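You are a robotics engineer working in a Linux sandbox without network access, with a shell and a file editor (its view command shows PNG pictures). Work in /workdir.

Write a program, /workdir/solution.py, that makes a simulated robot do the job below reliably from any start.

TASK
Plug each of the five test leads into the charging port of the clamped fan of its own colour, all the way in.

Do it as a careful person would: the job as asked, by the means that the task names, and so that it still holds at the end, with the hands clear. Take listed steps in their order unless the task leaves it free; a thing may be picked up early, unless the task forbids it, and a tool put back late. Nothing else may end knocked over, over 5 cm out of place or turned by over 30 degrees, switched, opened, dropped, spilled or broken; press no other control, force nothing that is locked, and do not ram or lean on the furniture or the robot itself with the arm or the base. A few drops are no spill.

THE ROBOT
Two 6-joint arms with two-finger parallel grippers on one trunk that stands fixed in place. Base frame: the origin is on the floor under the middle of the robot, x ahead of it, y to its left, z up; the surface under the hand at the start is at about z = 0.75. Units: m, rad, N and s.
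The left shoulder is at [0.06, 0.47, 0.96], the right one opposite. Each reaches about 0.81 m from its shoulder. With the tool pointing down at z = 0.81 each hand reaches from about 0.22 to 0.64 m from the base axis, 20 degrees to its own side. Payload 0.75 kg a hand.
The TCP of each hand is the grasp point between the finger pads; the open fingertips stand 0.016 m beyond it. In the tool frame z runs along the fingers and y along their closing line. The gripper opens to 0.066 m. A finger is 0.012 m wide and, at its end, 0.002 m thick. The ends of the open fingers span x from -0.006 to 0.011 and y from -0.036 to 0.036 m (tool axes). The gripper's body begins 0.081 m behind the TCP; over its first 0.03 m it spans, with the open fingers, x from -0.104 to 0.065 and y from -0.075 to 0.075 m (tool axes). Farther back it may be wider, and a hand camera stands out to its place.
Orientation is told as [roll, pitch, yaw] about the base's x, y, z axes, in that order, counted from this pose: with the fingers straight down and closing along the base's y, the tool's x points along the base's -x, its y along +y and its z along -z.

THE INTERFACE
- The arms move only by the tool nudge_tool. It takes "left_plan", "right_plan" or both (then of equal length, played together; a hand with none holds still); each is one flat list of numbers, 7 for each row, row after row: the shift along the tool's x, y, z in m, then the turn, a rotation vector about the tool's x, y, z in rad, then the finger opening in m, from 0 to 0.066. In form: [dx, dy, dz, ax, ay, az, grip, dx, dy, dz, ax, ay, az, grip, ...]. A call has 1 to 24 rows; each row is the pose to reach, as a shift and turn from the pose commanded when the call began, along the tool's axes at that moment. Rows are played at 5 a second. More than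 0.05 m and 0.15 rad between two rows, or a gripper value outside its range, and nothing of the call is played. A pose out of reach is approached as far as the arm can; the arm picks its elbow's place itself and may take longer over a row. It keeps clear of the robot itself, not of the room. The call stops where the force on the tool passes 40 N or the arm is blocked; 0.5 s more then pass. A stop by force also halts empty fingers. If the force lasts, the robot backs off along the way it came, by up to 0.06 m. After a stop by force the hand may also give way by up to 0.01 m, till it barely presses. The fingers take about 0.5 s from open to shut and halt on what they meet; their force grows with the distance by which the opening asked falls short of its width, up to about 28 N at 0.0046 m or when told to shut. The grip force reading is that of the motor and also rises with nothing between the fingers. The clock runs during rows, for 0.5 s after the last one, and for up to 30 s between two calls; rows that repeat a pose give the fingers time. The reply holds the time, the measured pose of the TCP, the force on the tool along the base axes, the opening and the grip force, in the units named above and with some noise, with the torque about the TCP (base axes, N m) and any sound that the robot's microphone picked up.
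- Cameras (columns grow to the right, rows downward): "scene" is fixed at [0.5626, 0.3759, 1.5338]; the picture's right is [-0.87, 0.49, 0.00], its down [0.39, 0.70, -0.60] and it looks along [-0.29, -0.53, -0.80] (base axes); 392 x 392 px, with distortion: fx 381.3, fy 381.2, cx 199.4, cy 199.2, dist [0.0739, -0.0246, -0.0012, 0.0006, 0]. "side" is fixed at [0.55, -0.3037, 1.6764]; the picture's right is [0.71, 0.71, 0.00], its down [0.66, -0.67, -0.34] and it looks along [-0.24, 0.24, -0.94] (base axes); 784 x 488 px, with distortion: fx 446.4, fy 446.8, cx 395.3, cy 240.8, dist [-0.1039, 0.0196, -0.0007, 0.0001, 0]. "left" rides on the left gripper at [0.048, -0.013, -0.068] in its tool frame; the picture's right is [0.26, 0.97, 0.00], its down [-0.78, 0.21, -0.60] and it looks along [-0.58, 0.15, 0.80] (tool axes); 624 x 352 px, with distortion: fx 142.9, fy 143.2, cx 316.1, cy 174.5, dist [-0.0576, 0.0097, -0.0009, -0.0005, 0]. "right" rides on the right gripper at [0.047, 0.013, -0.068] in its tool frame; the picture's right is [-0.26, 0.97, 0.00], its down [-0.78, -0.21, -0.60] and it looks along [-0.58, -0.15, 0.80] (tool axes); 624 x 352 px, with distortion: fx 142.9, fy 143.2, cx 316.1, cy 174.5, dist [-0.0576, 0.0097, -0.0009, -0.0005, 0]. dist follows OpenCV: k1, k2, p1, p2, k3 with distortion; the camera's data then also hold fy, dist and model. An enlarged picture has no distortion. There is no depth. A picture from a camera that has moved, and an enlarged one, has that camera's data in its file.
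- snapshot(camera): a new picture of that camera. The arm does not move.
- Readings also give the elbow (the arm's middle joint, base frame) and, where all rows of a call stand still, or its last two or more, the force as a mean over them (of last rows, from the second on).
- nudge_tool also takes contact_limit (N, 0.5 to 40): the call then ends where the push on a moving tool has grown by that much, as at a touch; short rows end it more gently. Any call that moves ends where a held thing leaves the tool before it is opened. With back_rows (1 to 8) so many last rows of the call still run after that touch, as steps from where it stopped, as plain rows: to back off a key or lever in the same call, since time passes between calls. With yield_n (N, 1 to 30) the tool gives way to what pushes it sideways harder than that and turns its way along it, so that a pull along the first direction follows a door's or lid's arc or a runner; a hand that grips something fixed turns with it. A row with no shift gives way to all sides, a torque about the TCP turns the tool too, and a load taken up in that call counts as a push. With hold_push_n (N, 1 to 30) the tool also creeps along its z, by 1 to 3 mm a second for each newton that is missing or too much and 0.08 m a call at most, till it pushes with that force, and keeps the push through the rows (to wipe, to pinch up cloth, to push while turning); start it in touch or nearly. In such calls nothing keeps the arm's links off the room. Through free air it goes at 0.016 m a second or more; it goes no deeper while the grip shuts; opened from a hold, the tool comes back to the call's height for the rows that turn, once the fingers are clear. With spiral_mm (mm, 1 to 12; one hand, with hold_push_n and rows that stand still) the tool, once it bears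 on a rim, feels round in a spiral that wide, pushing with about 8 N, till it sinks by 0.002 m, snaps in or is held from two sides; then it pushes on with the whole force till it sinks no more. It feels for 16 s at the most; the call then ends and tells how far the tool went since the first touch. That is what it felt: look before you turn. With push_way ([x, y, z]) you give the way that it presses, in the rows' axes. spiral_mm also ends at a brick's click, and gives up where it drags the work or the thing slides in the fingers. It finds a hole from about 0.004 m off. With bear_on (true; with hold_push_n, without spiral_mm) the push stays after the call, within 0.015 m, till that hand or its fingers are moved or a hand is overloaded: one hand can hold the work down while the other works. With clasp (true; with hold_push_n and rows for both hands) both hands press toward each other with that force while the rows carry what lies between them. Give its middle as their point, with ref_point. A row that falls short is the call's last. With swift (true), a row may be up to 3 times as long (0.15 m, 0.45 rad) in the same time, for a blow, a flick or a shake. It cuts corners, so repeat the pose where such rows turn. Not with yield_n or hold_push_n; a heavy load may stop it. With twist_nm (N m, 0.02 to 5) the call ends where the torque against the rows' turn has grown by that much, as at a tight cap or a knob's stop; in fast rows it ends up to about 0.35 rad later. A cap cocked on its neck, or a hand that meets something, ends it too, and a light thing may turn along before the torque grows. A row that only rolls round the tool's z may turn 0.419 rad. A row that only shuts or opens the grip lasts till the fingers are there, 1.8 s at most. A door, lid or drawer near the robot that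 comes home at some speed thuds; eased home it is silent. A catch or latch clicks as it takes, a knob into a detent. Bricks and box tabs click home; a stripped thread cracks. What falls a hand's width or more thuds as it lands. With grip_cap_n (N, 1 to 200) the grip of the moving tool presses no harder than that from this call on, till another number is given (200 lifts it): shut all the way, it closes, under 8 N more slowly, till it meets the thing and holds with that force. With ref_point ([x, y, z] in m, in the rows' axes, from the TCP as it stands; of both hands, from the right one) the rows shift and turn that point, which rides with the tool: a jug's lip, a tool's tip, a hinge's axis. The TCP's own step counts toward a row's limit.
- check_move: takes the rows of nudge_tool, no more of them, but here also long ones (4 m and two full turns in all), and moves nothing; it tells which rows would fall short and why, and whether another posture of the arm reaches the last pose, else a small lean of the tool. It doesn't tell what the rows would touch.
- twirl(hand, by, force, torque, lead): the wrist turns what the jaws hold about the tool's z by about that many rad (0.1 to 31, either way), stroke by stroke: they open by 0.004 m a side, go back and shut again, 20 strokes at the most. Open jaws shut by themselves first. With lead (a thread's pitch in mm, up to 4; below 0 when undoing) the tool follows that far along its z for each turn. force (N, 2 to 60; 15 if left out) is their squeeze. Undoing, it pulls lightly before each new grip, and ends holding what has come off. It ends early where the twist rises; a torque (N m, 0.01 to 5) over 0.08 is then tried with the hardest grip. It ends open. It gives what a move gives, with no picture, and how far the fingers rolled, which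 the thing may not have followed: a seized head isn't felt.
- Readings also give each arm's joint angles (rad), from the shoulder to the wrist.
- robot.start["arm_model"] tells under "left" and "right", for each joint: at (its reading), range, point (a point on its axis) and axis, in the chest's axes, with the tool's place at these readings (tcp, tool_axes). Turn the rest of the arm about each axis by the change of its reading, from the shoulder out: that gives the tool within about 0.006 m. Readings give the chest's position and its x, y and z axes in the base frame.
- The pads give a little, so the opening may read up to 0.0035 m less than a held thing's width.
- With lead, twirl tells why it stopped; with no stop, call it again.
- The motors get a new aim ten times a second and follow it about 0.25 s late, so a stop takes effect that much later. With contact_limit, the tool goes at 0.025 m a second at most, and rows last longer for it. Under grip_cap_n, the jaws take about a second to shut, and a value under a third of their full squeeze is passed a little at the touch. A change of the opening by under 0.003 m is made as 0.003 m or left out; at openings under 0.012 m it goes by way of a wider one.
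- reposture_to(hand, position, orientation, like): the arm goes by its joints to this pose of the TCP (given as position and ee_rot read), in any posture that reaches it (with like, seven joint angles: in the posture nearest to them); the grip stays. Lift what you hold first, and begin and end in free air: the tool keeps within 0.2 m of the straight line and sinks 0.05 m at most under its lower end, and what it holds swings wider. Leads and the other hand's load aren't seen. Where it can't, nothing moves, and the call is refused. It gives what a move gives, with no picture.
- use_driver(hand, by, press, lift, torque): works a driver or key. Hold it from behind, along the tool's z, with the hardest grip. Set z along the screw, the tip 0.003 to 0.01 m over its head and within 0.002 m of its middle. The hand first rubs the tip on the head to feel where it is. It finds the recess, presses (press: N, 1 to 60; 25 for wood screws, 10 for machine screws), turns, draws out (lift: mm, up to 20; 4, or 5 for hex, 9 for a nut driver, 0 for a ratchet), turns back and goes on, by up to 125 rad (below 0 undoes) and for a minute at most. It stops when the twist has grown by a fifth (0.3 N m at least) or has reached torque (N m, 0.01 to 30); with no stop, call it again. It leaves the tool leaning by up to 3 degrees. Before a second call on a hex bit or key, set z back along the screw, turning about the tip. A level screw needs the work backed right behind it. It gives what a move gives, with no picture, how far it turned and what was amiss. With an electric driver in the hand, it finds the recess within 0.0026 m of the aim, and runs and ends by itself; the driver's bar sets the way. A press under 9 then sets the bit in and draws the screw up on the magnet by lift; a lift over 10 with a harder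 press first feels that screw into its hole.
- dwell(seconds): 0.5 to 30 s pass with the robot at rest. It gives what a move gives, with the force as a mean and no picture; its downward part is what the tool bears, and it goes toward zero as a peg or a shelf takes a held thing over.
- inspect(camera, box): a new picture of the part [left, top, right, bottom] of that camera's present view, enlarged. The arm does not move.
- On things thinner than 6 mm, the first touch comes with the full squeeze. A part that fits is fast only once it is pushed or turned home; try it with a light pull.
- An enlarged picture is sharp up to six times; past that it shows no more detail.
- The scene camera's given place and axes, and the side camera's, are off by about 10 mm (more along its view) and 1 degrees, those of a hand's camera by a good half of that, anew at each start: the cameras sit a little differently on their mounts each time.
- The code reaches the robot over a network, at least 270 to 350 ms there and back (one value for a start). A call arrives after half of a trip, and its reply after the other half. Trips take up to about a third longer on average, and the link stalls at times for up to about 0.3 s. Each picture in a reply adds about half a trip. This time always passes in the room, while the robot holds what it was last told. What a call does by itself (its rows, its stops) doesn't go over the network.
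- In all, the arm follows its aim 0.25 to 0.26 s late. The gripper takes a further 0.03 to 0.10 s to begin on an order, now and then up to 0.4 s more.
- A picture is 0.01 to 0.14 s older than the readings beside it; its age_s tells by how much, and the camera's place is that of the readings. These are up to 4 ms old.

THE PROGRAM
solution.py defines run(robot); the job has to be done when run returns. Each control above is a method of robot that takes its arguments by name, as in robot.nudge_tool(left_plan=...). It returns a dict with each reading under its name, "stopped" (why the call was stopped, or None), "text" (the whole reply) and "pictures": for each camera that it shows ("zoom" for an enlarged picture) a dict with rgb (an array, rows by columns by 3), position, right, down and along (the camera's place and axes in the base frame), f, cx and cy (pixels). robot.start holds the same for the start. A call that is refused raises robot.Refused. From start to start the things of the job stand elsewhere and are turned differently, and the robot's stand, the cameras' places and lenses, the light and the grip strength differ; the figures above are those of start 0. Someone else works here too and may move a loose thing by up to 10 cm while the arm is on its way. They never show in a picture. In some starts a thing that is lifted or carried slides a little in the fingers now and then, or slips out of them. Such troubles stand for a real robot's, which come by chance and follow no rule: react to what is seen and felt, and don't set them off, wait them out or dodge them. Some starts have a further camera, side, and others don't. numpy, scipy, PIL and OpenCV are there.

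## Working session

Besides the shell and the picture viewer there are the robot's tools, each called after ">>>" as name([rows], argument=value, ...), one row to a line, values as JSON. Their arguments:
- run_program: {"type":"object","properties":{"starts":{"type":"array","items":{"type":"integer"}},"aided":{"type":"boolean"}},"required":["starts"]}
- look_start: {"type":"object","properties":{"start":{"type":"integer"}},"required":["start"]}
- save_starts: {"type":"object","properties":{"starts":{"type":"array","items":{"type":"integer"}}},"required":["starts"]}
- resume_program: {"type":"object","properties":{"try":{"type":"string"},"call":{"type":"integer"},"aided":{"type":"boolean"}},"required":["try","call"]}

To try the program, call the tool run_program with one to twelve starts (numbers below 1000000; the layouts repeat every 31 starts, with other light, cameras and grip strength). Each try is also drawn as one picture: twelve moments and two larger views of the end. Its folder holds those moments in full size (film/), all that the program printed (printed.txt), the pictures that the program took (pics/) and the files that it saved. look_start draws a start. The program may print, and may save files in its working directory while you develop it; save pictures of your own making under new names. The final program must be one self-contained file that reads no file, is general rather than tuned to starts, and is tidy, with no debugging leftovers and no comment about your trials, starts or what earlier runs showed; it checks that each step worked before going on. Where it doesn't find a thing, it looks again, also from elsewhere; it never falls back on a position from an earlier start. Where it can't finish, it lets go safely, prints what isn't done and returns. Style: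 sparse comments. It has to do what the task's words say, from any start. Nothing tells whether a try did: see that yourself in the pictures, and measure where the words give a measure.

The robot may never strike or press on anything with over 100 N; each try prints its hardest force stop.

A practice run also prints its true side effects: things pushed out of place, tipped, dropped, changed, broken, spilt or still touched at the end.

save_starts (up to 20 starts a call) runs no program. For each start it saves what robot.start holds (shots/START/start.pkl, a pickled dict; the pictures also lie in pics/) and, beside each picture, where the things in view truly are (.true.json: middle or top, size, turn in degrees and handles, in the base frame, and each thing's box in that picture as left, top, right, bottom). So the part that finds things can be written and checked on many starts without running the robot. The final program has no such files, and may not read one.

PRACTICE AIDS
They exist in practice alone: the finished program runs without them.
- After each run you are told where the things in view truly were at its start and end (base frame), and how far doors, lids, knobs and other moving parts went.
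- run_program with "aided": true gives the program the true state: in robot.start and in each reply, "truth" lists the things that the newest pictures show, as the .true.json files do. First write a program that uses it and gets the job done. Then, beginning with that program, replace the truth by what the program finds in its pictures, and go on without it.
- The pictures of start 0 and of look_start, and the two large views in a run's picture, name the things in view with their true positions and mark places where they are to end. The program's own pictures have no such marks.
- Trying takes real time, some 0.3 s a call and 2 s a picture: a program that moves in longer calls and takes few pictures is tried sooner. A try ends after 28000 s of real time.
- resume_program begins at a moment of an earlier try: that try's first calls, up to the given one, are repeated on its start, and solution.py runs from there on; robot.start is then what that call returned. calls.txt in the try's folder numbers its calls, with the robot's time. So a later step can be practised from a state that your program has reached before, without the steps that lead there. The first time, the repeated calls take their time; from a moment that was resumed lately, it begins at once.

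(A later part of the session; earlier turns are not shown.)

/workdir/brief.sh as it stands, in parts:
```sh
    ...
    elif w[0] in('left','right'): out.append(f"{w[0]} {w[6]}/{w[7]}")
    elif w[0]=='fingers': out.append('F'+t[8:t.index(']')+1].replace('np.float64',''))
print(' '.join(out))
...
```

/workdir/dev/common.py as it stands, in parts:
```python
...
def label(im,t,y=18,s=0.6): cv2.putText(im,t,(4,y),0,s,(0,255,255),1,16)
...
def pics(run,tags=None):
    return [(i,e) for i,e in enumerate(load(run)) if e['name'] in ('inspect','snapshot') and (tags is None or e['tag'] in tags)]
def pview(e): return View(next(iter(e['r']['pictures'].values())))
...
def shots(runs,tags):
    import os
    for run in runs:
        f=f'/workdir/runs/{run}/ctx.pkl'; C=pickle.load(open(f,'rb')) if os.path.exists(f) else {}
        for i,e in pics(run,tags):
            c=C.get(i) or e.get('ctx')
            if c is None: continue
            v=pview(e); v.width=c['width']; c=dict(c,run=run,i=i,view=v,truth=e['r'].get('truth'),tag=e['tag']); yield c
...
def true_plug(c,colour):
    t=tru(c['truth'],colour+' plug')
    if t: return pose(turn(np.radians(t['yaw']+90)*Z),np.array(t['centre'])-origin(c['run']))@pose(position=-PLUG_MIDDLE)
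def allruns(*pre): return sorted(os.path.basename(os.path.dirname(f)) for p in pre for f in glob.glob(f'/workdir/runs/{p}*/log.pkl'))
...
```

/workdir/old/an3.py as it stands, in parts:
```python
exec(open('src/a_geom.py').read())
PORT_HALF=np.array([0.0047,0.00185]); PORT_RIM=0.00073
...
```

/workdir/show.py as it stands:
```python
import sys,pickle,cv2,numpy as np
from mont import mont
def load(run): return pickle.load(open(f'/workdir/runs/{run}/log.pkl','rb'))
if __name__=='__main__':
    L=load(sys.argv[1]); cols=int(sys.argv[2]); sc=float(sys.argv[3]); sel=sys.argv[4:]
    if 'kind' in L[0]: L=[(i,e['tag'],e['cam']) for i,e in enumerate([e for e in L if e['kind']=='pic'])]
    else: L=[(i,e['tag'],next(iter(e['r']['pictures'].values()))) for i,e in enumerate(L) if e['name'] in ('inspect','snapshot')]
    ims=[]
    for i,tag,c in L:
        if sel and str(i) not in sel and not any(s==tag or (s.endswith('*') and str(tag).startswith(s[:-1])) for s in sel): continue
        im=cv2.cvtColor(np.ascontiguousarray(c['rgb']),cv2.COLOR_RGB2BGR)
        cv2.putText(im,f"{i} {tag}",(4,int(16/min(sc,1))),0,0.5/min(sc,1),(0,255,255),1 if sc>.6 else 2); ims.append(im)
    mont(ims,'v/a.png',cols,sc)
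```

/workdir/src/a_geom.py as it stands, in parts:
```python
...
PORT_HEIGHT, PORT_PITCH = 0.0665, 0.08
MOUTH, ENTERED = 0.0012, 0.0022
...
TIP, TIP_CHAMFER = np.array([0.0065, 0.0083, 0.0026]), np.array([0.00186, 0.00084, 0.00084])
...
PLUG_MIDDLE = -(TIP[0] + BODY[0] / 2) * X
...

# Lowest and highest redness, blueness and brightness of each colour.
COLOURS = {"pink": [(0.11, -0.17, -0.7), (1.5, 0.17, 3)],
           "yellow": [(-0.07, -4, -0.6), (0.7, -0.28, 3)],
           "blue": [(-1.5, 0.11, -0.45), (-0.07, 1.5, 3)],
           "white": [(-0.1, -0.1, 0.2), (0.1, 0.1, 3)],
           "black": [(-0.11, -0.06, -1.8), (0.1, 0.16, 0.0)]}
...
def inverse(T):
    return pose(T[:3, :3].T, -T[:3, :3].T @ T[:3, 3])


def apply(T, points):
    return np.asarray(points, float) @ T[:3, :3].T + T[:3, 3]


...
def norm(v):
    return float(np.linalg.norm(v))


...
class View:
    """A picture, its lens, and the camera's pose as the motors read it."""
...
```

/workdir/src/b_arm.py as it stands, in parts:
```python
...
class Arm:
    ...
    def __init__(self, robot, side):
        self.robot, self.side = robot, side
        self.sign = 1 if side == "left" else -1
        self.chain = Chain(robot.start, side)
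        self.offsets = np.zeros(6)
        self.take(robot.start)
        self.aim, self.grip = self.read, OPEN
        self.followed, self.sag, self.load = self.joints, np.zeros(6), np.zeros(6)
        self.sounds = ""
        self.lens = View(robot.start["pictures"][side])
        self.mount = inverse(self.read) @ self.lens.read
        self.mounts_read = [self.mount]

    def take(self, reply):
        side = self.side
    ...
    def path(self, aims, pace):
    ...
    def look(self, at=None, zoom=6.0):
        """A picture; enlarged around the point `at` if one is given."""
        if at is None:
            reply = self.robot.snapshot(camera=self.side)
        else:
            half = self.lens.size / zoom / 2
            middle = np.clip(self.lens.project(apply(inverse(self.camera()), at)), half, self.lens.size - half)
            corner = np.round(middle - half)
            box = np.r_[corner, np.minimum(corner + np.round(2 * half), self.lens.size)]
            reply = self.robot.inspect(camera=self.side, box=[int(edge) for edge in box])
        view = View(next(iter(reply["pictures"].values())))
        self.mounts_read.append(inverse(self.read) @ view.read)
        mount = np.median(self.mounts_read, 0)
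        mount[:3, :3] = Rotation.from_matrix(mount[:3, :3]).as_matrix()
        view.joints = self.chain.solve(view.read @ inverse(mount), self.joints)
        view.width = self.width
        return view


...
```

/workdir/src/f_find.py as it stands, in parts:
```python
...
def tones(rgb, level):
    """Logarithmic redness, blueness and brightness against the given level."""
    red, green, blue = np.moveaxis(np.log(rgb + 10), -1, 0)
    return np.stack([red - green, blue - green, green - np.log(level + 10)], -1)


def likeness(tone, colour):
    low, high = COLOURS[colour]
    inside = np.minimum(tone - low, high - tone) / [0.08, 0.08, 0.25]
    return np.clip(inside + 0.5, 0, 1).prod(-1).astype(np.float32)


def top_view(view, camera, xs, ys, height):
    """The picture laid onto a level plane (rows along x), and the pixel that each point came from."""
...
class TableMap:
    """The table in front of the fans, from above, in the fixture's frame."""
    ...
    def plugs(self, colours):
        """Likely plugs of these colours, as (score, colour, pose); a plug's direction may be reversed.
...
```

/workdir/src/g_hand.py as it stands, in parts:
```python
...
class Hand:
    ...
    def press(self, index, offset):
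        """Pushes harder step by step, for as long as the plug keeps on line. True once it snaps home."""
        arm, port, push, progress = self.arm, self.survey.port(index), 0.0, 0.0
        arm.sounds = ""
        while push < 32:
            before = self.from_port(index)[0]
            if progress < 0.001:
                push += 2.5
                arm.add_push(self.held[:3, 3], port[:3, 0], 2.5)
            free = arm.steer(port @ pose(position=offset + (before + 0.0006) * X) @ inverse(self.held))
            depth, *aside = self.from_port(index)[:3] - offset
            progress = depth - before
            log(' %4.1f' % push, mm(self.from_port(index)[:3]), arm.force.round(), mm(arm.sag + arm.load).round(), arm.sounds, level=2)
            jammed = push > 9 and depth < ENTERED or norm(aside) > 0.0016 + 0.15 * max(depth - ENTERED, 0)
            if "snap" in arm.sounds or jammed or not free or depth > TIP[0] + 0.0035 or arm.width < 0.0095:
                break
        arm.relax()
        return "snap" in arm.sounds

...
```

```bash
cd /workdir; cat dev/t_scan.py dev/t_close.py dev/common.py dev/t_push.py; ls runs | tail -30
```

```text
from dev.common import *
import collections
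res=collections.defaultdict(list)
for c in shots(allruns(*sys.argv[1:]),['scan']):
    if not c['truth']: continue
    P={col:true_plug(c,col) for col in COLOURS}
    seated=[col for col,p in P.items() if p is not None and p[2,3]>-.03]
    if None in [None if p is None else 1 for p in P.values()]: continue
    filled=[round(P[col][1,3]/.08)+2 for col in seated]
    t=TableMap(c['view'],c['camera'],c['mount'],filled); wait=[k for k in COLOURS if k not in seated]
    F=list(t.plugs(wait))
    for col in wait:
        m=apply(P[col],PLUG_MIDDLE); ij=(np.searchsorted(t.xs,m[0]),np.searchsorted(t.ys,m[1])); vis=t.seen[ij[0]-7:ij[0]+8,ij[1]-4:ij[1]+5].mean()
        good=max([f[0] for f in F if f[1]==col and norm((apply(f[2],PLUG_MIDDLE)-m)[:2])<.014],default=0)
        bad=max([(f[0],tuple(mm(apply(f[2],PLUG_MIDDLE)[:2]))) for f in F if f[1]==col and norm((apply(f[2],PLUG_MIDDLE)-m)[:2])>=.014],default=(0,0))
        res[col].append((good,bad[0],vis,c['run'],c['i'],bad[1],[k for k in COLOURS if bad[1] and norm(mm(apply(P[k],PLUG_MIDDLE)[:2])-bad[1])<15]))
for col,R in res.items():
    g=np.array([r[0] for r in R if r[2]>.8]); b=np.array([r[1] for r in R])
    print(col,len(g),'good',np.percentile(g,[0,5,25,50]).round(2),'bad',np.percentile(b,[50,75,95,100]).round(2))
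    for r in sorted(R,key=lambda r:-r[1])[:4]: print('    bad',np.round(r[:3],2),r[3:5],np.array(r[5]),r[6])
    for r in sorted([r for r in R if r[2]>.8],key=lambda r:r[0])[:2]: print('    low',np.round(r[:3],2),r[3:5])
from dev.common import *
def shares(view,T):
    uv=view.project(apply(T,plug_parts()[0])); mask=np.zeros(view.rgb.shape[:2],np.uint8)
    cv2.fillConvexPoly(mask,np.round(uv[hull(uv)]).astype(np.int32),1)
    for s in finger_shapes(view,view.mount): cv2.fillConvexPoly(mask,np.round(s).astype(np.int32),0)
    tone=tones(view.rgb[mask>0],np.median(view.rgb[...,1]))
    return [likeness(tone,c).mean() for c in COLOURS]
rows={}
for c in shots(allruns(*sys.argv[1:]),['measure_lying','measure_held','measure_seated']):
    v=c['view']; v.mount=c['mount']; col=c['colour']
    if col is None: continue
    if c['tag']=='measure_lying':
        if 'plug' not in c: continue
        T,sh=plug_on_table(v,c['camera'],c['mount'],c['plug'],col); T=inverse(c['camera'])@T
    elif c['tag']=='measure_held':
        T,sh=plug_in_hand(v,c['mount'],c['held'],col); T=inverse(c['mount'])@T
    else:
        if 'index' not in c: continue
        T=inverse(c['camera'])@port_pose(c['index'],TIP[0]); sh=1
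    if sh>.5: rows.setdefault((c['tag'],col),[]).append(shares(v,T))
print(list(COLOURS))
for k in sorted(rows):
    a=np.array(rows[k]); print(k,len(a),'min',a.min(0).round(2),'max',a.max(0).round(2))
import sys,glob,pickle,time
sys.path.insert(0,'/workdir')
for _f in sorted(glob.glob('/workdir/src/*.py')): exec(compile(open(_f).read(),_f,'exec'))
from show import load
from mont import mont
np.set_printoptions(precision=4,suppress=True,linewidth=170)
def readpose(r,side): return pose(Rotation.from_euler('xyz',r[side+'_ee_rot']).as_matrix()@FINGERS_DOWN,r[side+'_position'])
def bgr(v,gamma=1.0): return cv2.cvtColor((255*(np.clip(v.rgb if hasattr(v,'rgb') else v,0,255)/255)**gamma).astype(np.uint8),cv2.COLOR_RGB2BGR)
def poly(im,uv,col=(0,0,255),closed=True): cv2.polylines(im,[np.round(np.asarray(uv)*16).astype(np.int32)],closed,col,1,16,4)
def dots(im,uv,col=(0,0,255),r=1):
    for p in np.reshape(uv,(-1,2)): cv2.circle(im,tuple(np.round(p*16).astype(int).tolist()),int(r*16),col,-1,16,4)
def label(im,t,y=18,s=0.6): cv2.putText(im,t,(4,y),0,s,(0,255,255),1,16)
_s=open('/workdir/dev/rec.py').read(); exec(_s[:_s.index('_look = Arm.look')])
def pics(run,tags=None):
    return [(i,e) for i,e in enumerate(load(run)) if e['name'] in ('inspect','snapshot') and (tags is None or e['tag'] in tags)]
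def pview(e): return View(next(iter(e['r']['pictures'].values())))
def state(run,name='state.pkl'):
    st=undump(open(f'/workdir/runs/{run}/{name}','rb').read()); P=[pview(e) for i,e in pics(run)]
    def fill(o):
        if isinstance(o,View):
            for p in P:
                if np.allclose(p.read,o.read,atol=1e-7) and np.allclose(p.c,o.c) and np.allclose(p.f,o.f): o.rgb=p.rgb; P.remove(p); break
        elif isinstance(o,(list,tuple)):
            for x in o: fill(x)
    for v in st.values(): fill(v)
    if 'S' in st: st['S'].arm=st['A']
    return st
def draw_plug(v,T,blockers=(),k=2,size=(460,540),gamma=1.0):
    im=cv2.resize(bgr(v,gamma),None,fx=k,fy=k,interpolation=cv2.INTER_CUBIC); p,n=plug_edges(v,T,4); uv=v.project(apply(T,p))
    dots(im,uv[clear_of(blockers,uv,2)]*k+(k-1)/2,(0,0,255),1)
    return cv2.getRectSubPix(im,size,tuple(map(float,v.project(apply(T,(-.016,0,0)))*k)))
def shots(runs,tags):
    import os
    for run in runs:
        f=f'/workdir/runs/{run}/ctx.pkl'; C=pickle.load(open(f,'rb')) if os.path.exists(f) else {}
        for i,e in pics(run,tags):
            c=C.get(i) or e.get('ctx')
            if c is None: continue
            v=pview(e); v.width=c['width']; c=dict(c,run=run,i=i,view=v,truth=e['r'].get('truth'),tag=e['tag']); yield c
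_ORG={}
def origin(run):
    if run not in _ORG:
        for e in load(run):
            t=tru(e['r'].get('truth'),'white test lead')
            if t: g=max(t['corners'],key=lambda p:p[0]); _ORG[run]=np.array([g[0]-.05,g[1]-.02,.8165]); break
    return _ORG[run]
def true_plug(c,colour):
    t=tru(c['truth'],colour+' plug')
    if t: return pose(turn(np.radians(t['yaw']+90)*Z),np.array(t['centre'])-origin(c['run']))@pose(position=-PLUG_MIDDLE)
def allruns(*pre): return sorted(os.path.basename(os.path.dirname(f)) for p in pre for f in glob.glob(f'/workdir/runs/{p}*/log.pkl'))
import os
import re,sys,glob,numpy as np
def traces(pre):
  for d in sorted(g for p in pre for g in glob.glob(f'/workdir/runs/{p}_*')):
    T=[];who=''
    for l in open(d+'/full.txt'):
        n,t=l.rstrip().split('] ',1); w=t.split(); v=[float(x) for x in re.findall(r'-?\d+\.?\d*',t)]
        if w[0]=='TAKE': who=w[1][:3]+' '+w[2][0]
        if w[0]=='held': T=[]
        elif re.match(r'\d+\.\d$',w[0]): T.append(v[:4]+[int(n[1:])])
        elif w[0]=='push': yield d[-10:].lstrip('/'),who,w[1]=='True','snap' in t,np.array(T)
if __name__=='__main__':
  for run,who,ok,snap,T in traces(sys.argv[1:]):
    k=np.argmax(T[:,0]>0) if T[:,0].max()>0 else len(T)
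    s=' '.join(f'{T[T[:,0]==p][-1,1]:.1f}' for p in np.unique(T[:,0]))
    j=np.argmax(T[:,1]>-1.0); lat=lambda r:f'({r[2]:.1f},{r[3]:.1f})'
    ten=T[T[:,0]<=7.5][-1]
    print(run[1:3]+run[-1],who,'S' if snap else 'o' if ok else 'F',len(T),lat(T[j]),lat(T[k-1]),lat(ten),'|',s)
014_start6
014_start7
015_start0
016_start0
017_start0
018_start0
019_start1
019_start2
019_start3
020_start1
020_start3
020_start5
020_start7
021_start1
022_start1
023_start1
023_start2
023_start3
023_start4
023_start6
023_start8
024_start0
025_start0
026_start0
027_start0
028_start8
029_start8
030_start3
030_start4
030_start8
```

```bash
cd /workdir; ./brief.sh 030; python3 -m dev.t_push 030; python3 -m dev.t_scan 016 017 018 019 020 023 030; python3 -m dev.t_close 019 020 023 030
```

```text
== 030_start3
F[(1.0)] left 8/8 F[(1.0)] right 8/8 
62:yellow r0.35 mv L0.98 P(1,1,1 w11.2) H0.92 
84:blue r0.35 in L0.94 P(1,-0,1 w11.2) H0.9 H0.87 FAIL(1.6,-0.4,-0.5) H0.9 OK(7.9,-0.5,-0.4) Sbl0.92/0.6 
140:white r0.35 in L0.96 P(1,0,2 w11.4) H0.82 H0.84 FAIL(2.3,-0.5,-0.3) H0.87 OK(7.1,-0.4,1.1) Swh0.91/0.5 
197:pink l0.35 mv L0.94 P(-1,-0,1 w11.2) H0.85 
222:black l0.35 in L0.89 P(-0,0,1 w11.4) H0.9 H0.88 OK(8.1,0.6,-0.5) Sbl0.91/0.7 
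262:pink l0.45 in L0.62 P(0,-0,2 w11.2) H0.85 H0.88 OK(7.8,0.3,0.3) Spi0.9/0.7 
301:yellow r0.35 in L0.94 P(-0,-1,0 w11.2) H0.85 H0.89 OK(7.3,-0.2,0.7) Sye0.91/0.5 Sbl0.92/0.5 Swh0.93/0.3 Sye0.92/0.4 Sbl0.8/0.8 Spi0.89/0.6
== 030_start4
F[(0.97)] left 8/8 F[(1.0)] right 7/7 
61:yellow r0.35 mv L0.96 P(0,0,2 w11.2) H0.95 
83:blue r0.55 in L0.97 P(-0,-0,0 w11.2) H0.92 H0.92 OK(7.2,0.1,-0.1) Sbl0.88/0.2 
120:white r0.35 in L0.98 P(-1,0,2 w11.2) H0.88 H0.85 OK(7.6,-0.4,-0.0) Swh0.92/0.5 
158:pink l0.35 mv L0.88 P(-0,-0,1 w11.2) H0.54 
181:black l0.35 in L0.92 P(0,-1,1 w11.2) H0.77 H0.71 OK(7.7,0.6,-0.0) Sbl0.87/0.6 
219:pink l0.45 in L0.83 P(-0,-0,2 w11.2) H0.83 H0.88 OK(6.8,0.2,0.2) Spi0.93/-0.1 
259:yellow r0.45 in L0.91 P(0,0,1 w11.2) H0.83 H0.88 OK(8.1,0.0,-0.2) Sye0.95/0.8 Sbl0.86/0.3 Swh0.88/0.4 Sye0.91/0.8 Sbl0.88/0.6 Spi0.9/0.2
== 030_start8
F[(0.99)] left 8/8 F[(1.0)] right 7/7 Sbl0.43/-5.2 Sbl0.42/-5.1 
  79 TROUBLE black the plug was not found 
91:yellow r0.35 mv L0.93 P(-0,-1,1 w11.4) H0.92 
114:blue r0.35 in L0.97 P(2,-1,1 w11.2) H0.9 H0.92 OK(8.1,-0.7,0.1) Sbl0.88/0.6 
152:white r0.35 in L1.0 P(-1,1,0 w11.4) H0.88 H0.9 OK(8.0,-0.7,1.0) Swh0.85/0.8 
191:pink l0.35 mv L0.79 P(-0,-2,1 w11.4) H0.77 
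214:black l0.35 in L0.49 P(0,-0,1 w11.2) H0.83 H0.86 FAIL(1.6,-0.3,-0.8) H0.88 OK(7.8,0.5,-0.4) Sbl0.67/0.5 
271:pink l0.35 in L0.89 P(-1,-1,0 w11.2) H0.75 H0.72 OK(6.8,0.2,0.3) Spi0.84/-0.1 
311:yellow r0.35 in L0.95 P(-0,0,1 w11.2) H0.91 H0.87 OK(8.4,-0.7,-0.2) Sye0.96/1.0 Sbl0.86/0.8 Swh0.9/1.0 Sye0.86/1.2 Sbl0.73/0.7 Spi0.86/0.1
303 blu r F 10 (0.6,-0.5) (0.6,-0.5) (-0.4,-0.5) | 0.1 0.9 1.3 1.7 1.8
303 blu r S 17 (-0.4,-0.1) (-0.1,-0.5) (0.0,-0.2) | 0.3 0.6 0.8 1.5 3.8 3.9 4.2 4.5 4.8 8.3
303 whi r F 10 (-0.1,-0.3) (-0.1,-0.3) (-0.1,-0.3) | -0.0 0.2 0.6 1.3 2.2
303 whi r S 16 (1.1,-0.3) (0.8,-0.2) (-0.5,-0.4) | -0.1 0.6 1.4 1.8 3.2 3.4 4.3 4.6 7.9
303 bla l S 15 (0.1,0.5) (-0.8,-0.3) (0.1,-0.4) | 0.4 1.0 2.4 2.7 3.2 4.6 4.8 8.5
303 pin l S 15 (-0.7,-0.3) (-0.7,-0.3) (0.5,-0.3) | 0.2 0.8 1.6 2.0 2.6 4.0 4.3 4.6 8.2
303 yel r S 18 (1.4,0.1) (0.7,-0.2) (0.2,-0.1) | 0.3 1.1 1.6 2.0 2.5 3.4 3.6 3.9 4.4 7.8
304 blu r S 14 (0.9,0.1) (0.7,-0.0) (-0.5,-0.2) | -0.2 0.7 1.3 1.9 3.3 3.8 4.2 7.2
304 whi r S 15 (0.4,0.2) (0.7,-0.3) (0.4,-0.2) | 0.0 1.4 1.8 2.4 2.6 4.6 4.9 8.2
304 bla l S 14 (0.4,-0.3) (0.4,-0.3) (-0.3,-0.2) | 0.1 1.7 1.8 2.1 2.9 3.7 7.7
304 pin l S 16 (-1.1,-0.1) (-0.8,-0.1) (-0.6,0.0) | 0.1 0.6 1.1 1.5 3.2 3.8 7.0
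304 yel r S 16 (1.7,0.1) (0.8,-0.1) (-0.1,-0.2) | 0.2 1.9 2.7 3.1 4.7 4.8 5.6 8.8
308 blu r S 15 (0.2,-0.4) (0.2,-0.4) (-0.6,-0.5) | -0.2 0.6 0.7 2.3 2.7 3.1 3.6 4.0 8.1
308 whi r S 16 (0.4,-0.4) (0.4,-0.4) (-0.1,-0.4) | 0.2 -0.1 0.3 2.2 2.7 2.9 3.6 3.9 4.4 8.2
308 bla l F 12 (-1.0,-0.7) (-0.5,-0.3) (0.3,-0.4) | -0.4 -0.4 2.0 2.2 2.1
308 bla l S 16 (-1.0,0.5) (-0.7,-0.3) (1.1,-0.2) | 0.3 1.1 1.9 2.6 3.4 4.1 4.6 7.7
308 pin l S 17 (-1.2,0.6) (-0.4,0.2) (-0.6,0.3) | 0.6 0.8 0.9 1.2 2.8 3.5 6.8
308 yel r S 16 (0.4,-0.6) (0.4,-0.6) (0.0,-0.6) | 0.6 2.3 2.6 2.9 3.3 3.9 4.4 5.6 8.8
pink 107 good [0.62 0.72 0.97 1.  ] bad [0.42 0.52 0.64 0.73]
    bad [0.62 0.73 1.  ] ('019_start2', 48) [ 3. 96.] []
    bad [1.   0.69 1.  ] ('019_start3', 142) [  6. 108.] []
    bad [0.   0.67 0.27] ('020_start5', 251) [-70.5  36. ] ['pink']
    bad [0.83 0.67 1.  ] ('023_start1', 64) [-28.5  93. ] []
    low [0.62 0.73 1.  ] ('019_start2', 48)
    low [0.69 0.27 1.  ] ('023_start8', 88)
yellow 89 good [0.61 0.76 0.88 0.95] bad [0.56 0.65 0.78 0.88]
    bad [0.87 0.88 1.  ] ('023_start1', 249) [   6.  -136.5] []
    bad [0.   0.87 0.39] ('019_start1', 25) [  18.  -139.5] []
    bad [0.   0.85 0.48] ('020_start1', 32) [  16.5 -139.5] []
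    bad [0.   0.84 0.  ] ('020_start3', 238) [   3. -138.] []
    low [0.61 0.51 1.  ] ('020_start3', 220)
    low [0.68 0.73 1.  ] ('023_start4', 397)
blue 59 good [0.61 0.67 0.98 1.  ] bad [0.27 0.51 0.68 0.89]
    bad [0.67 0.89 1.  ] ('030_start4', 32) [  13.5 -115.5] []
    bad [0.64 0.87 1.  ] ('023_start4', 32) [  10.5 -115.5] []
    bad [0.   0.81 0.09] ('019_start1', 108) [-30.  -73.5] ['white']
    bad [0.81 0.72 1.  ] ('018_start0', 49) [ -70.5 -118.5] []
    low [0.61 0.2  1.  ] ('019_start3', 75)
    low [0.64 0.87 1.  ] ('023_start4', 32)
white 65 good [0.44 0.8  1.   1.  ] bad [0.28 0.41 0.78 0.8 ]
    bad [1.  0.8 1. ] ('023_start8', 105) [-78.  87.] ['pink']
    bad [1.   0.79 1.  ] ('023_start8', 88) [-78.  87.] ['pink']
    bad [1.   0.79 1.  ] ('030_start8', 88) [-78.  87.] ['pink']
    bad [1.   0.79 1.  ] ('023_start8', 71) [-78.  87.] ['pink']
    low [0.44 0.02 1.  ] ('019_start1', 108)
    low [0.65 0.09 1.  ] ('019_start2', 140)
black 94 good [0.   0.32 0.42 0.93] bad [0.15 0.41 0.55 0.63]
    bad [0.83 0.63 0.67] ('020_start5', 294) [-195.   18.] []
    bad [0.92 0.63 1.  ] ('019_start1', 82) [-57. 126.] []
    bad [0.94 0.61 0.87] ('020_start5', 251) [-196.5   16.5] []
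    bad [1.  0.6 1. ] ('020_start5', 254) [-169.5  -28.5] []
    low [0. 0. 1.] ('023_start8', 102)
    low [0.3 0.  1. ] ('023_start8', 68)
['pink', 'yellow', 'blue', 'white', 'black']
('measure_held', 'black') 32 min [0.   0.   0.   0.   0.16] max [0.16 0.   0.   0.58 0.87]
('measure_held', 'blue') 31 min [0.   0.   0.57 0.   0.  ] max [0.   0.   0.99 0.   0.01]
('measure_held', 'pink') 38 min [0.9 0.  0.  0.  0. ] max [0.99 0.   0.   0.03 0.01]
('measure_held', 'white') 36 min [0.   0.   0.   0.49 0.01] max [0.   0.   0.   0.94 0.19]
('measure_held', 'yellow') 45 min [0.   0.69 0.   0.   0.  ] max [0. 1. 0. 0. 0.]
('measure_lying', 'black') 15 min [0.   0.   0.   0.   0.81] max [0.03 0.   0.   0.   0.93]
('measure_lying', 'blue') 16 min [0.   0.   0.79 0.   0.  ] max [0.   0.   0.92 0.   0.  ]
('measure_lying', 'pink') 27 min [0.44 0.   0.   0.   0.  ] max [0.99 0.   0.   0.45 0.01]
('measure_lying', 'white') 17 min [0.   0.   0.   0.69 0.  ] max [0.   0.   0.   0.89 0.09]
('measure_lying', 'yellow') 29 min [0.   0.73 0.   0.   0.  ] max [0.   0.97 0.   0.   0.  ]
('measure_seated', 'black') 36 min [0.   0.   0.   0.02 0.02] max [0.05 0.   0.08 0.72 0.17]
('measure_seated', 'blue') 26 min [0.   0.   0.44 0.   0.  ] max [0.   0.   0.97 0.   0.  ]
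('measure_seated', 'pink') 28 min [0.17 0.   0.   0.   0.  ] max [0.99 0.   0.   0.52 0.09]
('measure_seated', 'white') 26 min [0.  0.  0.  0.7 0. ] max [0.   0.   0.   0.97 0.  ]
('measure_seated', 'yellow') 29 min [0.   0.17 0.   0.   0.  ] max [0.   0.99 0.   0.03 0.02]
```

```bash
cd /workdir; cat > dev/t_black.py <<'E'
from dev.common import *
rows=[]; ims=[]
for c in shots(allruns(*sys.argv[1:]),['scan']):
    if not c['truth']: continue
    p=true_plug(c,'black')
    if p is None or p[2,3]>-.03: continue
    t=TableMap(c['view'],c['camera'],c['mount'],[]); m=apply(p,PLUG_MIDDLE); i,j=np.searchsorted(t.xs,m[0]),np.searchsorted(t.ys,m[1])
    if t.seen[i-7:i+8,j-4:j+5].mean()<.8: continue
    rgb,uv=top_view(c['view'],c['camera'],t.xs,t.ys,0.005-PORT_HEIGHT)
    pts=np.stack(np.broadcast_arrays(t.xs[:,None],t.ys,0),-1); work=t.seen&(pts[...,0]>-.12)&(np.abs(pts[...,1])<.25)
    level=np.median(rgb[work,1]); tone=tones(rgb,level)
    sc=max([f[0] for f in t.plugs(['black']) if norm((apply(f[2],PLUG_MIDDLE)-m)[:2])<.014],default=0)
    b=np.median(tone[i-4:i+5,j-2:j+3].reshape(-1,3),0); tb=np.median(tone[i-20:i+21,j-20:j+21].reshape(-1,3),0)
    rows.append((c['run'],c['side'],c['i'],sc,b,tb,level))
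    if sc<.5 and len(ims)<12 and (len(rows)%2==0):
        im=bgr(rgb[max(i-40,0):i+40,j-40:j+40]); im=cv2.resize(im,(200,200)); label(im,f"{c['run'][1:3]}{c['run'][-1]} {c['i']} {sc:.2f}",14,.45); ims.append(im)
seen=set()
for r in rows:
    k=(r[0][-1],r[1],round(r[3],1)<.6)
    if k in seen: continue
    seen.add(k); print(r[0],r[1][0],r[2],round(r[3],2),r[4].round(2),r[5].round(2),round(r[6]))
while len(ims)%6: ims.append(np.zeros((200,200,3),np.uint8))
cv2.imwrite('v/a.png',np.vstack([np.hstack(ims[k:k+6]) for k in range(0,len(ims),6)]))
E
python3 -m dev.t_black 016 017 018 019 020 023 030
```

```text
018_start0 l 25 1.0 [-0.01  0.04 -0.42] [-0.24 -0.14 -0.1 ] 127
018_start0 r 237 0.94 [-0.02  0.04 -0.42] [-0.27 -0.12 -0.17] 125
019_start1 l 25 0.91 [-0.    0.05 -0.39] [-0.17 -0.08 -0.15] 140
019_start1 r 50 0.8 [-0.09  0.09 -0.58] [-0.22 -0.08 -0.29] 133
019_start2 l 25 1.0 [ 0.    0.01 -0.29] [-0.21 -0.14  0.03] 142
019_start3 l 25 0.96 [ 0.03  0.   -0.85] [-0.14 -0.16 -0.3 ] 174
019_start3 r 121 0.96 [ 0.01  0.   -0.54] [-0.19 -0.15 -0.3 ] 187
020_start5 l 32 0.93 [-0.02  0.05 -0.34] [-0.24 -0.1   0.02] 153
020_start7 l 32 1.0 [-0.    0.02 -0.28] [-0.2  -0.12  0.07] 127
020_start7 r 213 1.0 [-0.01  0.04 -0.39] [-0.27 -0.13 -0.02] 137
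023_start4 l 32 1.0 [-0.    0.06 -0.37] [-0.21 -0.09 -0.04] 135
023_start6 l 32 1.0 [-0.01  0.03 -0.39] [-0.18 -0.12 -0.09] 140
023_start8 l 31 0.4 [ 0.04 -0.07 -0.37] [-0.15 -0.2  -0.06] 185
```

View /workdir/v/a.png

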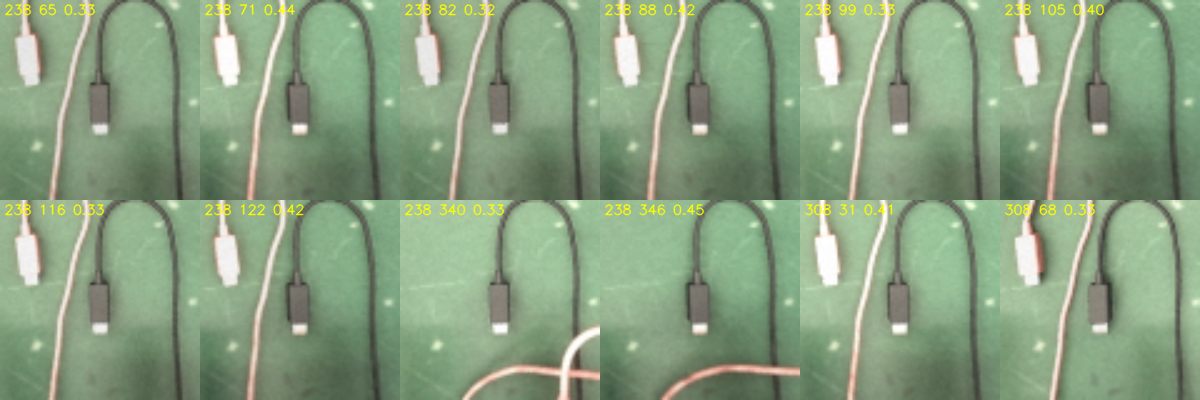

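>>> save_starts(starts=[31,32,33,34,35,36,37,38,39,40,41,42,62,63,64,65,66,67,68,69])

```text
shots/31: start.pkl, pics/000_scene.true.json, pics/000_right.true.json, pics/000_left.true.json, pics/000_side.true.json
shots/32: start.pkl, pics/000_scene.true.json, pics/000_right.true.json, pics/000_left.true.json, pics/000_side.true.json
shots/33: start.pkl, pics/000_scene.true.json, pics/000_right.true.json, pics/000_left.true.json, pics/000_side.true.json
shots/34: start.pkl, pics/000_scene.true.json, pics/000_right.true.json, pics/000_left.true.json, pics/000_side.true.json
shots/35: start.pkl, pics/000_scene.true.json, pics/000_right.true.json, pics/000_left.true.json, pics/000_side.true.json
shots/36: start.pkl, pics/000_scene.true.json, pics/000_right.true.json, pics/000_left.true.json, pics/000_side.true.json
shots/37: start.pkl, pics/000_scene.true.json, pics/000_right.true.json, pics/000_left.true.json, pics/000_side.true.json
shots/38: start.pkl, pics/000_scene.true.json, pics/000_right.true.json, pics/000_left.true.json, pics/000_side.true.json
shots/39: start.pkl, pics/000_scene.true.json, pics/000_right.true.json, pics/000_left.true.json, pics/000_side.true.json
shots/40: start.pkl, pics/000_scene.true.json, pics/000_right.true.json, pics/000_left.true.json, pics/000_side.true.json
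shots/41: start.pkl, pics/000_scene.true.json, pics/000_right.true.json, pics/000_left.true.json, pics/000_side.true.json
shots/42: start.pkl, pics/000_scene.true.json, pics/000_right.true.json, pics/000_left.true.json, pics/000_side.true.json
shots/62: start.pkl, pics/000_scene.true.json, pics/000_right.true.json, pics/000_left.true.json, pics/000_side.true.json
shots/63: start.pkl, pics/000_scene.true.json, pics/000_right.true.json, pics/000_left.true.json, pics/000_side.true.json
shots/64: start.pkl, pics/000_scene.true.json, pics/000_right.true.json, pics/000_left.true.json, pics/000_side.true.json
shots/65: start.pkl, pics/000_scene.true.json, pics/000_right.true.json, pics/000_left.true.json, pics/000_side.true.json
shots/66: start.pkl, pics/000_scene.true.json, pics/000_right.true.json, pics/000_left.true.json, pics/000_side.true.json
shots/67: start.pkl, pics/000_scene.true.json, pics/000_right.true.json, pics/000_left.true.json, pics/000_side.true.json
shots/68: start.pkl, pics/000_scene.true.json, pics/000_right.true.json, pics/000_left.true.json, pics/000_side.true.json
shots/69: start.pkl, pics/000_scene.true.json, pics/000_right.true.json, pics/000_left.true.json, pics/000_side.true.json
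```

```bash
cd /workdir; ls shots shots/31 shots/31/pics
```

```text
shots:
0
1
10
11
2
3
31
32
33
34
35
36
37
38
39
4
40
41
42
5
6
62
63
64
65
66
67
68
69
7
8
9

shots/31:
pics
start.pkl

shots/31/pics:
000_left.json
000_left.png
000_left.true.json
000_right.json
000_right.png
000_right.true.json
000_scene.json
000_scene.png
000_scene.true.json
000_side.json
000_side.png
000_side.true.json
```

```bash
cd /workdir; cat > dev/t_cast.py <<'E'
from dev.common import *
S=sorted(int(os.path.basename(d)) for d in glob.glob('shots/*'))
ims=[]; T=[]
for s in S:
    st=pickle.load(open(f'shots/{s}/start.pkl','rb'))
    for side in ('left','right'):
        v=View(st['pictures'][side]); t=tones(cv2.blur(v.rgb,(3,3)),np.median(v.rgb[...,1]))
        green=(t[...,0]+t[...,1]<-.15)&(t[...,0]<-.04)&(t[...,1]<.03)&(t[...,2]>-.3)
        T.append([s,side=='left',*np.median(t[green],0)[:2],green.mean(),np.median(v.rgb[green][:,1])])
        if side=='left':
            im=cv2.resize(bgr(v),(208,117),interpolation=cv2.INTER_AREA); label(im,str(s),12,.4); ims.append(im)
T=np.array(T); print(np.percentile(T[:,2:],[0,5,25,50,75,95,100],axis=0).round(2))
print(np.corrcoef(T[::2,2],T[1::2,2])[0,1],np.corrcoef(T[::2,3],T[1::2,3])[0,1],np.corrcoef(T[:,2],T[:,3])[0,1])
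for k in (2,3,5):
    o=np.argsort(T[:,k]); print(k,[(int(T[i,0]),'rl'[int(T[i,1])],round(T[i,k],2)) for i in np.r_[o[:3],o[-3:]]])
while len(ims)%7: ims.append(ims[0]*0)
cv2.imwrite('v/a.png',np.vstack([np.hstack(ims[k:k+7]) for k in range(0,len(ims),7)]))
E
python3 -m dev.t_cast | sed 's/np.float64//g'
```

```text
[[ -0.32  -0.21   0.22  96.  ]
 [ -0.29  -0.17   0.23 102.45]
 [ -0.25  -0.14   0.25 122.75]
 [ -0.23  -0.13   0.27 131.  ]
 [ -0.22  -0.1    0.3  142.25]
 [ -0.18  -0.08   0.34 156.7 ]
 [ -0.15  -0.06   0.37 177.  ]]
0.3642373593101199 0.7153653498159703 -0.373597470698286
2 [(1, 'r', (-0.32)), (40, 'r', (-0.3)), (31, 'r', (-0.29)), (3, 'l', (-0.18)), (36, 'l', (-0.17)), (10, 'l', (-0.15))]
3 [(8, 'r', (-0.21)), (8, 'l', (-0.21)), (9, 'l', (-0.18)), (35, 'l', (-0.07)), (4, 'l', (-0.07)), (34, 'r', (-0.06))]
5 [(38, 'l', (96.0)), (37, 'l', (100.0)), (69, 'l', (100.0)), (62, 'r', (162.0)), (42, 'r', (170.0)), (3, 'r', (177.0))]
```

View /workdir/v/a.png

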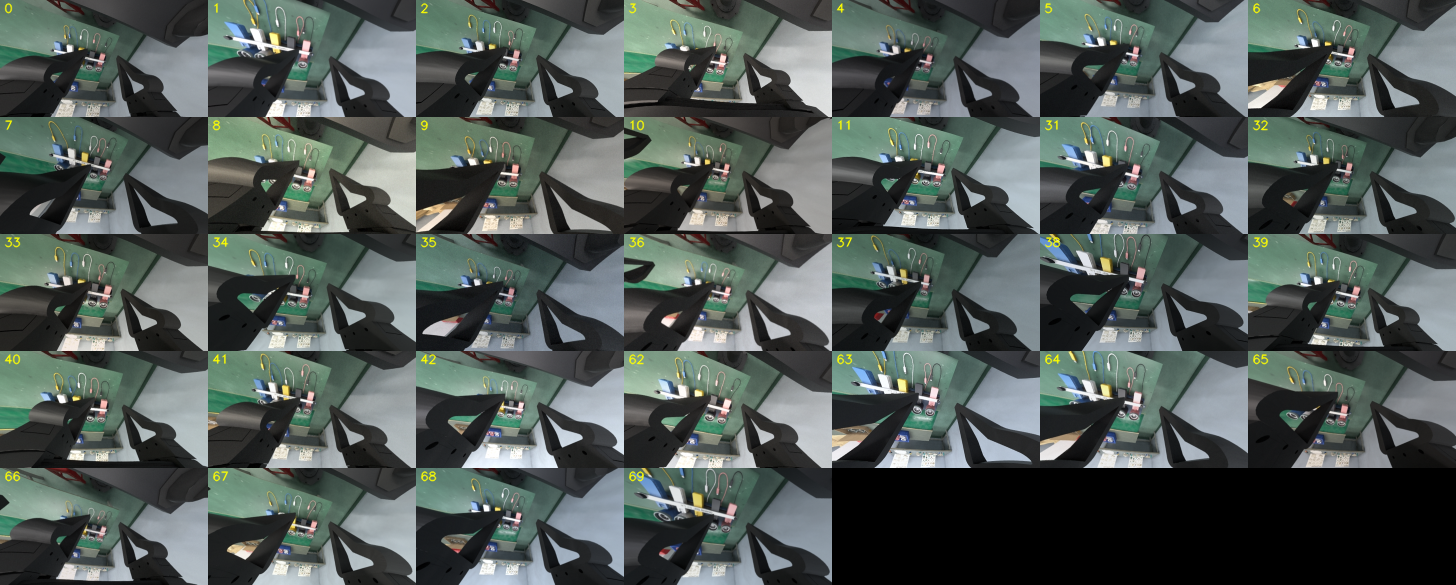

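```bash
cd /workdir; cat > dev/t_cast2.py <<'E'
from dev.common import *
import collections
def cast(v):
    t=tones(cv2.blur(v.rgb,(3,3)),np.median(v.rgb[...,1]))
    green=(t[...,0]+t[...,1]<-.15)&(t[...,0]<-.04)&(t[...,1]<.03)&(t[...,2]>-.3)
    return np.median(t[green],0)[:2]-[-.23,-.125]
R=collections.defaultdict(list)
for run in allruns(*sys.argv[1:]):
    C={}
    for i,e in pics(run,['find_fixture']): C[e['kw']['camera']]=cast(pview(e))
    print(run,{k:v.round(2) for k,v in C.items()})
    for c in shots([run],['scan']):
        if not c['truth'] or c['side'] not in C: continue
        t=TableMap(c['view'],c['camera'],c['mount'],[]); rgb,uv=top_view(c['view'],c['camera'],t.xs,t.ys,0.005-PORT_HEIGHT)
        pts=np.stack(np.broadcast_arrays(t.xs[:,None],t.ys,0),-1); work=t.seen&(pts[...,0]>-.12)&(np.abs(pts[...,1])<.25)
        level=np.median(rgb[work,1]); tone=tones(rgb,level)
        R['mat'].append((run[-1]+c['side'][0],*np.median(tone[work],0),*C[c['side']]))
        for sc,col,p in t.plugs(list(COLOURS)):
            tp=true_plug(c,col); m=apply(p,PLUG_MIDDLE)
            if tp is None or tp[2,3]>-.03 or norm((apply(tp,PLUG_MIDDLE)-m)[:2])>.008 or sc<.3: continue
            i,j=np.searchsorted(t.xs,m[0]),np.searchsorted(t.ys,m[1])
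            R[col].append((run[-1]+c['side'][0],*np.median(tone[i-4:i+5,j-2:j+3].reshape(-1,3),0),*C[c['side']]))
for col,rows in R.items():
    G=collections.defaultdict(list)
    for r in rows: G[r[0]].append(r[1:])
    A=np.array([np.median(g,0) for g in G.values()])
    print(col,len(A),'raw',A[:,:3].min(0).round(2),A[:,:3].max(0).round(2),A[:,:2].std(0).round(3),'bal',(A[:,:2]-A[:,3:]).min(0).round(2),(A[:,:2]-A[:,3:]).max(0).round(2),(A[:,:2]-A[:,3:]).std(0).round(3),'slope',[round(float(np.polyfit(A[:,3+k],A[:,k],1)[0]),2) for k in (0,1)])
E
python3 -m dev.t_cast2 018 019 020 023 030
```

```text
018_start0 {'left': array([0.03, 0.01]), 'right': array([-0.  ,  0.01])}
019_start1 {'left': array([0.  , 0.02]), 'right': array([-0.08,  0.04])}
019_start2 {'left': array([-0.01, -0.02]), 'right': array([-0.01, -0.02])}
019_start3 {'left': array([ 0.06, -0.03]), 'right': array([ 0.01, -0.01])}
020_start1 {'left': array([0.  , 0.02]), 'right': array([-0.08,  0.04])}
020_start3 {'left': array([ 0.06, -0.03]), 'right': array([ 0.01, -0.01])}
020_start5 {'left': array([-0.01,  0.02]), 'right': array([-0.05,  0.04])}
020_start7 {'left': array([ 0.01, -0.  ]), 'right': array([-0.03,  0.  ])}
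023_start1 {'left': array([0.01, 0.02]), 'right': array([-0.08,  0.04])}
023_start2 {'left': array([-0.01, -0.02]), 'right': array([-0.01, -0.02])}
023_start3 {'left': array([ 0.06, -0.03]), 'right': array([ 0.01, -0.01])}
023_start4 {'left': array([0.04, 0.05]), 'right': array([-0.01,  0.05])}
023_start6 {'left': array([ 0.01, -0.  ]), 'right': array([-0.01, -0.02])}
023_start8 {'left': array([ 0.04, -0.08]), 'right': array([ 0.04, -0.09])}
030_start3 {'left': array([ 0.06, -0.03]), 'right': array([ 0.01, -0.01])}
030_start4 {'left': array([0.04, 0.05]), 'right': array([-0.01,  0.04])}
030_start8 {'left': array([ 0.04, -0.08]), 'right': array([ 0.04, -0.09])}
mat 18 raw [-0.3  -0.22 -0.  ] [-0.17 -0.07  0.  ] [0.033 0.037] bal [-0.26 -0.14] [-0.19 -0.11] [0.016 0.007] slope [0.88, 0.99]
black 13 raw [-0.07 -0.07 -0.69] [ 0.04  0.08 -0.28] [0.026 0.036] bal [-0.04  0.01] [0.02 0.04] [0.016 0.008] slope [0.68, 1.11]
pink 17 raw [ 0.   -0.02  0.18] [0.33 0.04 0.52] [0.094 0.016] bal [-0.05 -0.03] [0.32 0.08] [0.108 0.023] slope [-0.84, 0.37]
white 18 raw [-0.06 -0.02  0.33] [0.02 0.02 0.66] [0.016 0.008] bal [-0.05 -0.05] [0.04 0.09] [0.023 0.037] slope [0.37, 0.03]
yellow 12 raw [-0.02 -0.98  0.26] [ 0.14 -0.16  0.57] [0.041 0.219] bal [-0.03 -1.02] [ 0.14 -0.15] [0.047 0.239] slope [0.3, -3.04]
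blue 16 raw [-0.4   0.04 -0.02] [-0.18  0.34  0.38] [0.066 0.102] bal [-0.41  0.07] [-0.24  0.32] [0.053 0.079] slope [1.12, 1.86]
```

```bash
cd /workdir; python3 - <<'E'
from dev.ed import *
sub('src/a_geom.py','''# Lowest and highest redness, blueness and brightness of each colour.
''','''# The bench mat's redness and blueness; the lowest and highest redness, blueness and brightness of each colour.
MAT = (-0.23, -0.125)
''')
sub('src/b_arm.py','''        self.mounts_read = [self.mount]
''','''        self.mounts_read = [self.mount]
        self.cast = colour_cast(self.lens.rgb)
''')
sub('src/b_arm.py','''        self.mounts_read.append(inverse(self.read) @ view.read)
''','''        view.rgb = balanced(view.rgb, self.cast)
        self.mounts_read.append(inverse(self.read) @ view.read)
''')
sub('src/f_find.py','''def likeness(tone, colour):''','''def colour_cast(rgb):
    """A camera's surplus of red, green and blue, judged by the green mat."""
    red, blue, bright = np.moveaxis(tones(cv2.blur(rgb, (3, 3)), np.median(rgb[..., 1])), -1, 0)
    mat = (red + blue < -0.15) & (red < -0.04) & (blue < 0.03) & (bright > -0.3)
    if mat.mean() < 0.05:
        return np.zeros(3)
    return np.clip([np.median(red[mat]) - MAT[0], 0, np.median(blue[mat]) - MAT[1]], -0.12, 0.12)


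def balanced(rgb, cast):
    """The picture without its cast; what is overexposed has none."""
    share = np.clip((255 - rgb.max(-1, keepdims=True)) / 40, 0, 1)
    return np.clip((rgb + 10) * np.exp(-cast * share) - 10, 0, 255).astype(np.float32)


def likeness(tone, colour):''')
sub('src/g_hand.py','''            jammed = push > 9 and depth < ENTERED or norm(aside) > 0.0016 + 0.15 * max(depth - ENTERED, 0)
            if "snap" in arm.sounds or jammed or not free or depth > TIP[0] + 0.0035 or arm.width < 0.0095:
                break''','''            jammed = depth < ENTERED and push > (9 if progress < 0.0004 else 14)
            astray = norm(aside) > 0.0016 + 0.15 * max(depth - ENTERED, 0) or depth > TIP[0] + 0.0035
            if "snap" in arm.sounds or jammed or astray or not free or arm.width < 0.0095:
                break''')
sub('dev/common.py','''        for i,e in pics(run,tags):
            c=C.get(i) or e.get('ctx')
            if c is None: continue
            v=pview(e);''','''        cast={s:colour_cast(View(load(run)[0]['r']['pictures'][s]).rgb) for s in ('left','right') if s in load(run)[0]['r']['pictures']}
        for i,e in pics(run,tags):
            c=C.get(i) or e.get('ctx')
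            if c is None: continue
            v=pview(e); v.rgb=balanced(v.rgb,cast.get(e['kw']['camera'],np.zeros(3)));''')
E
grep -n "def load" -A6 show.py; python3 -m dev.t_scan 018 019 020 023 030 | grep -v "    bad"; python3 -m dev.t_close 023 030 | grep lying
```

```text
3:def load(run): return pickle.load(open(f'/workdir/runs/{run}/log.pkl','rb'))
4-if __name__=='__main__':
5-    L=load(sys.argv[1]); cols=int(sys.argv[2]); sc=float(sys.argv[3]); sel=sys.argv[4:]
6-    if 'kind' in L[0]: L=[(i,e['tag'],e['cam']) for i,e in enumerate([e for e in L if e['kind']=='pic'])]
7-    else: L=[(i,e['tag'],next(iter(e['r']['pictures'].values()))) for i,e in enumerate(L) if e['name'] in ('inspect','snapshot')]
8-    ims=[]
9-    for i,tag,c in L:
pink 107 good [0.62 0.72 0.97 1.  ] bad [0.42 0.52 0.64 0.73]
    low [0.62 0.73 1.  ] ('019_start2', 48)
    low [0.69 0.27 1.  ] ('023_start8', 88)
yellow 89 good [0.61 0.76 0.88 0.95] bad [0.56 0.65 0.78 0.88]
    low [0.61 0.51 1.  ] ('020_start3', 220)
    low [0.68 0.73 1.  ] ('023_start4', 397)
blue 59 good [0.61 0.67 0.98 1.  ] bad [0.27 0.51 0.68 0.89]
    low [0.61 0.2  1.  ] ('019_start3', 75)
    low [0.64 0.87 1.  ] ('023_start4', 32)
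white 65 good [0.44 0.8  1.   1.  ] bad [0.28 0.41 0.78 0.8 ]
    low [0.44 0.02 1.  ] ('019_start1', 108)
    low [0.65 0.09 1.  ] ('019_start2', 140)
black 94 good [0.   0.32 0.42 0.93] bad [0.15 0.41 0.55 0.63]
    low [0. 0. 1.] ('023_start8', 102)
    low [0.3 0.  1. ] ('023_start8', 68)
('measure_lying', 'black') 7 min [0.   0.   0.   0.   0.81] max [0.03 0.   0.   0.   0.91]
('measure_lying', 'blue') 9 min [0.   0.   0.81 0.   0.  ] max [0.   0.   0.92 0.   0.  ]
('measure_lying', 'pink') 17 min [0.44 0.   0.   0.   0.  ] max [0.99 0.   0.   0.45 0.01]
('measure_lying', 'white') 9 min [0.   0.   0.   0.69 0.  ] max [0.   0.   0.   0.86 0.08]
('measure_lying', 'yellow') 18 min [0.   0.73 0.   0.   0.  ] max [0.   0.97 0.   0.   0.  ]Traceback (most recent call last):
  File "<stdin>", line 2, in <module>
  File "/workdir/dev/ed.py", line 2, in sub
    f='/workdir/src/'+f; s=open(f).read(); assert s.count(a)==1,(f,a,s.count(a)); open(f,'w').write(s.replace(a,b))
                           ~~~~^^^
FileNotFoundError: [Errno 2] No such file or directory: '/workdir/src/src/a_geom.py'
```

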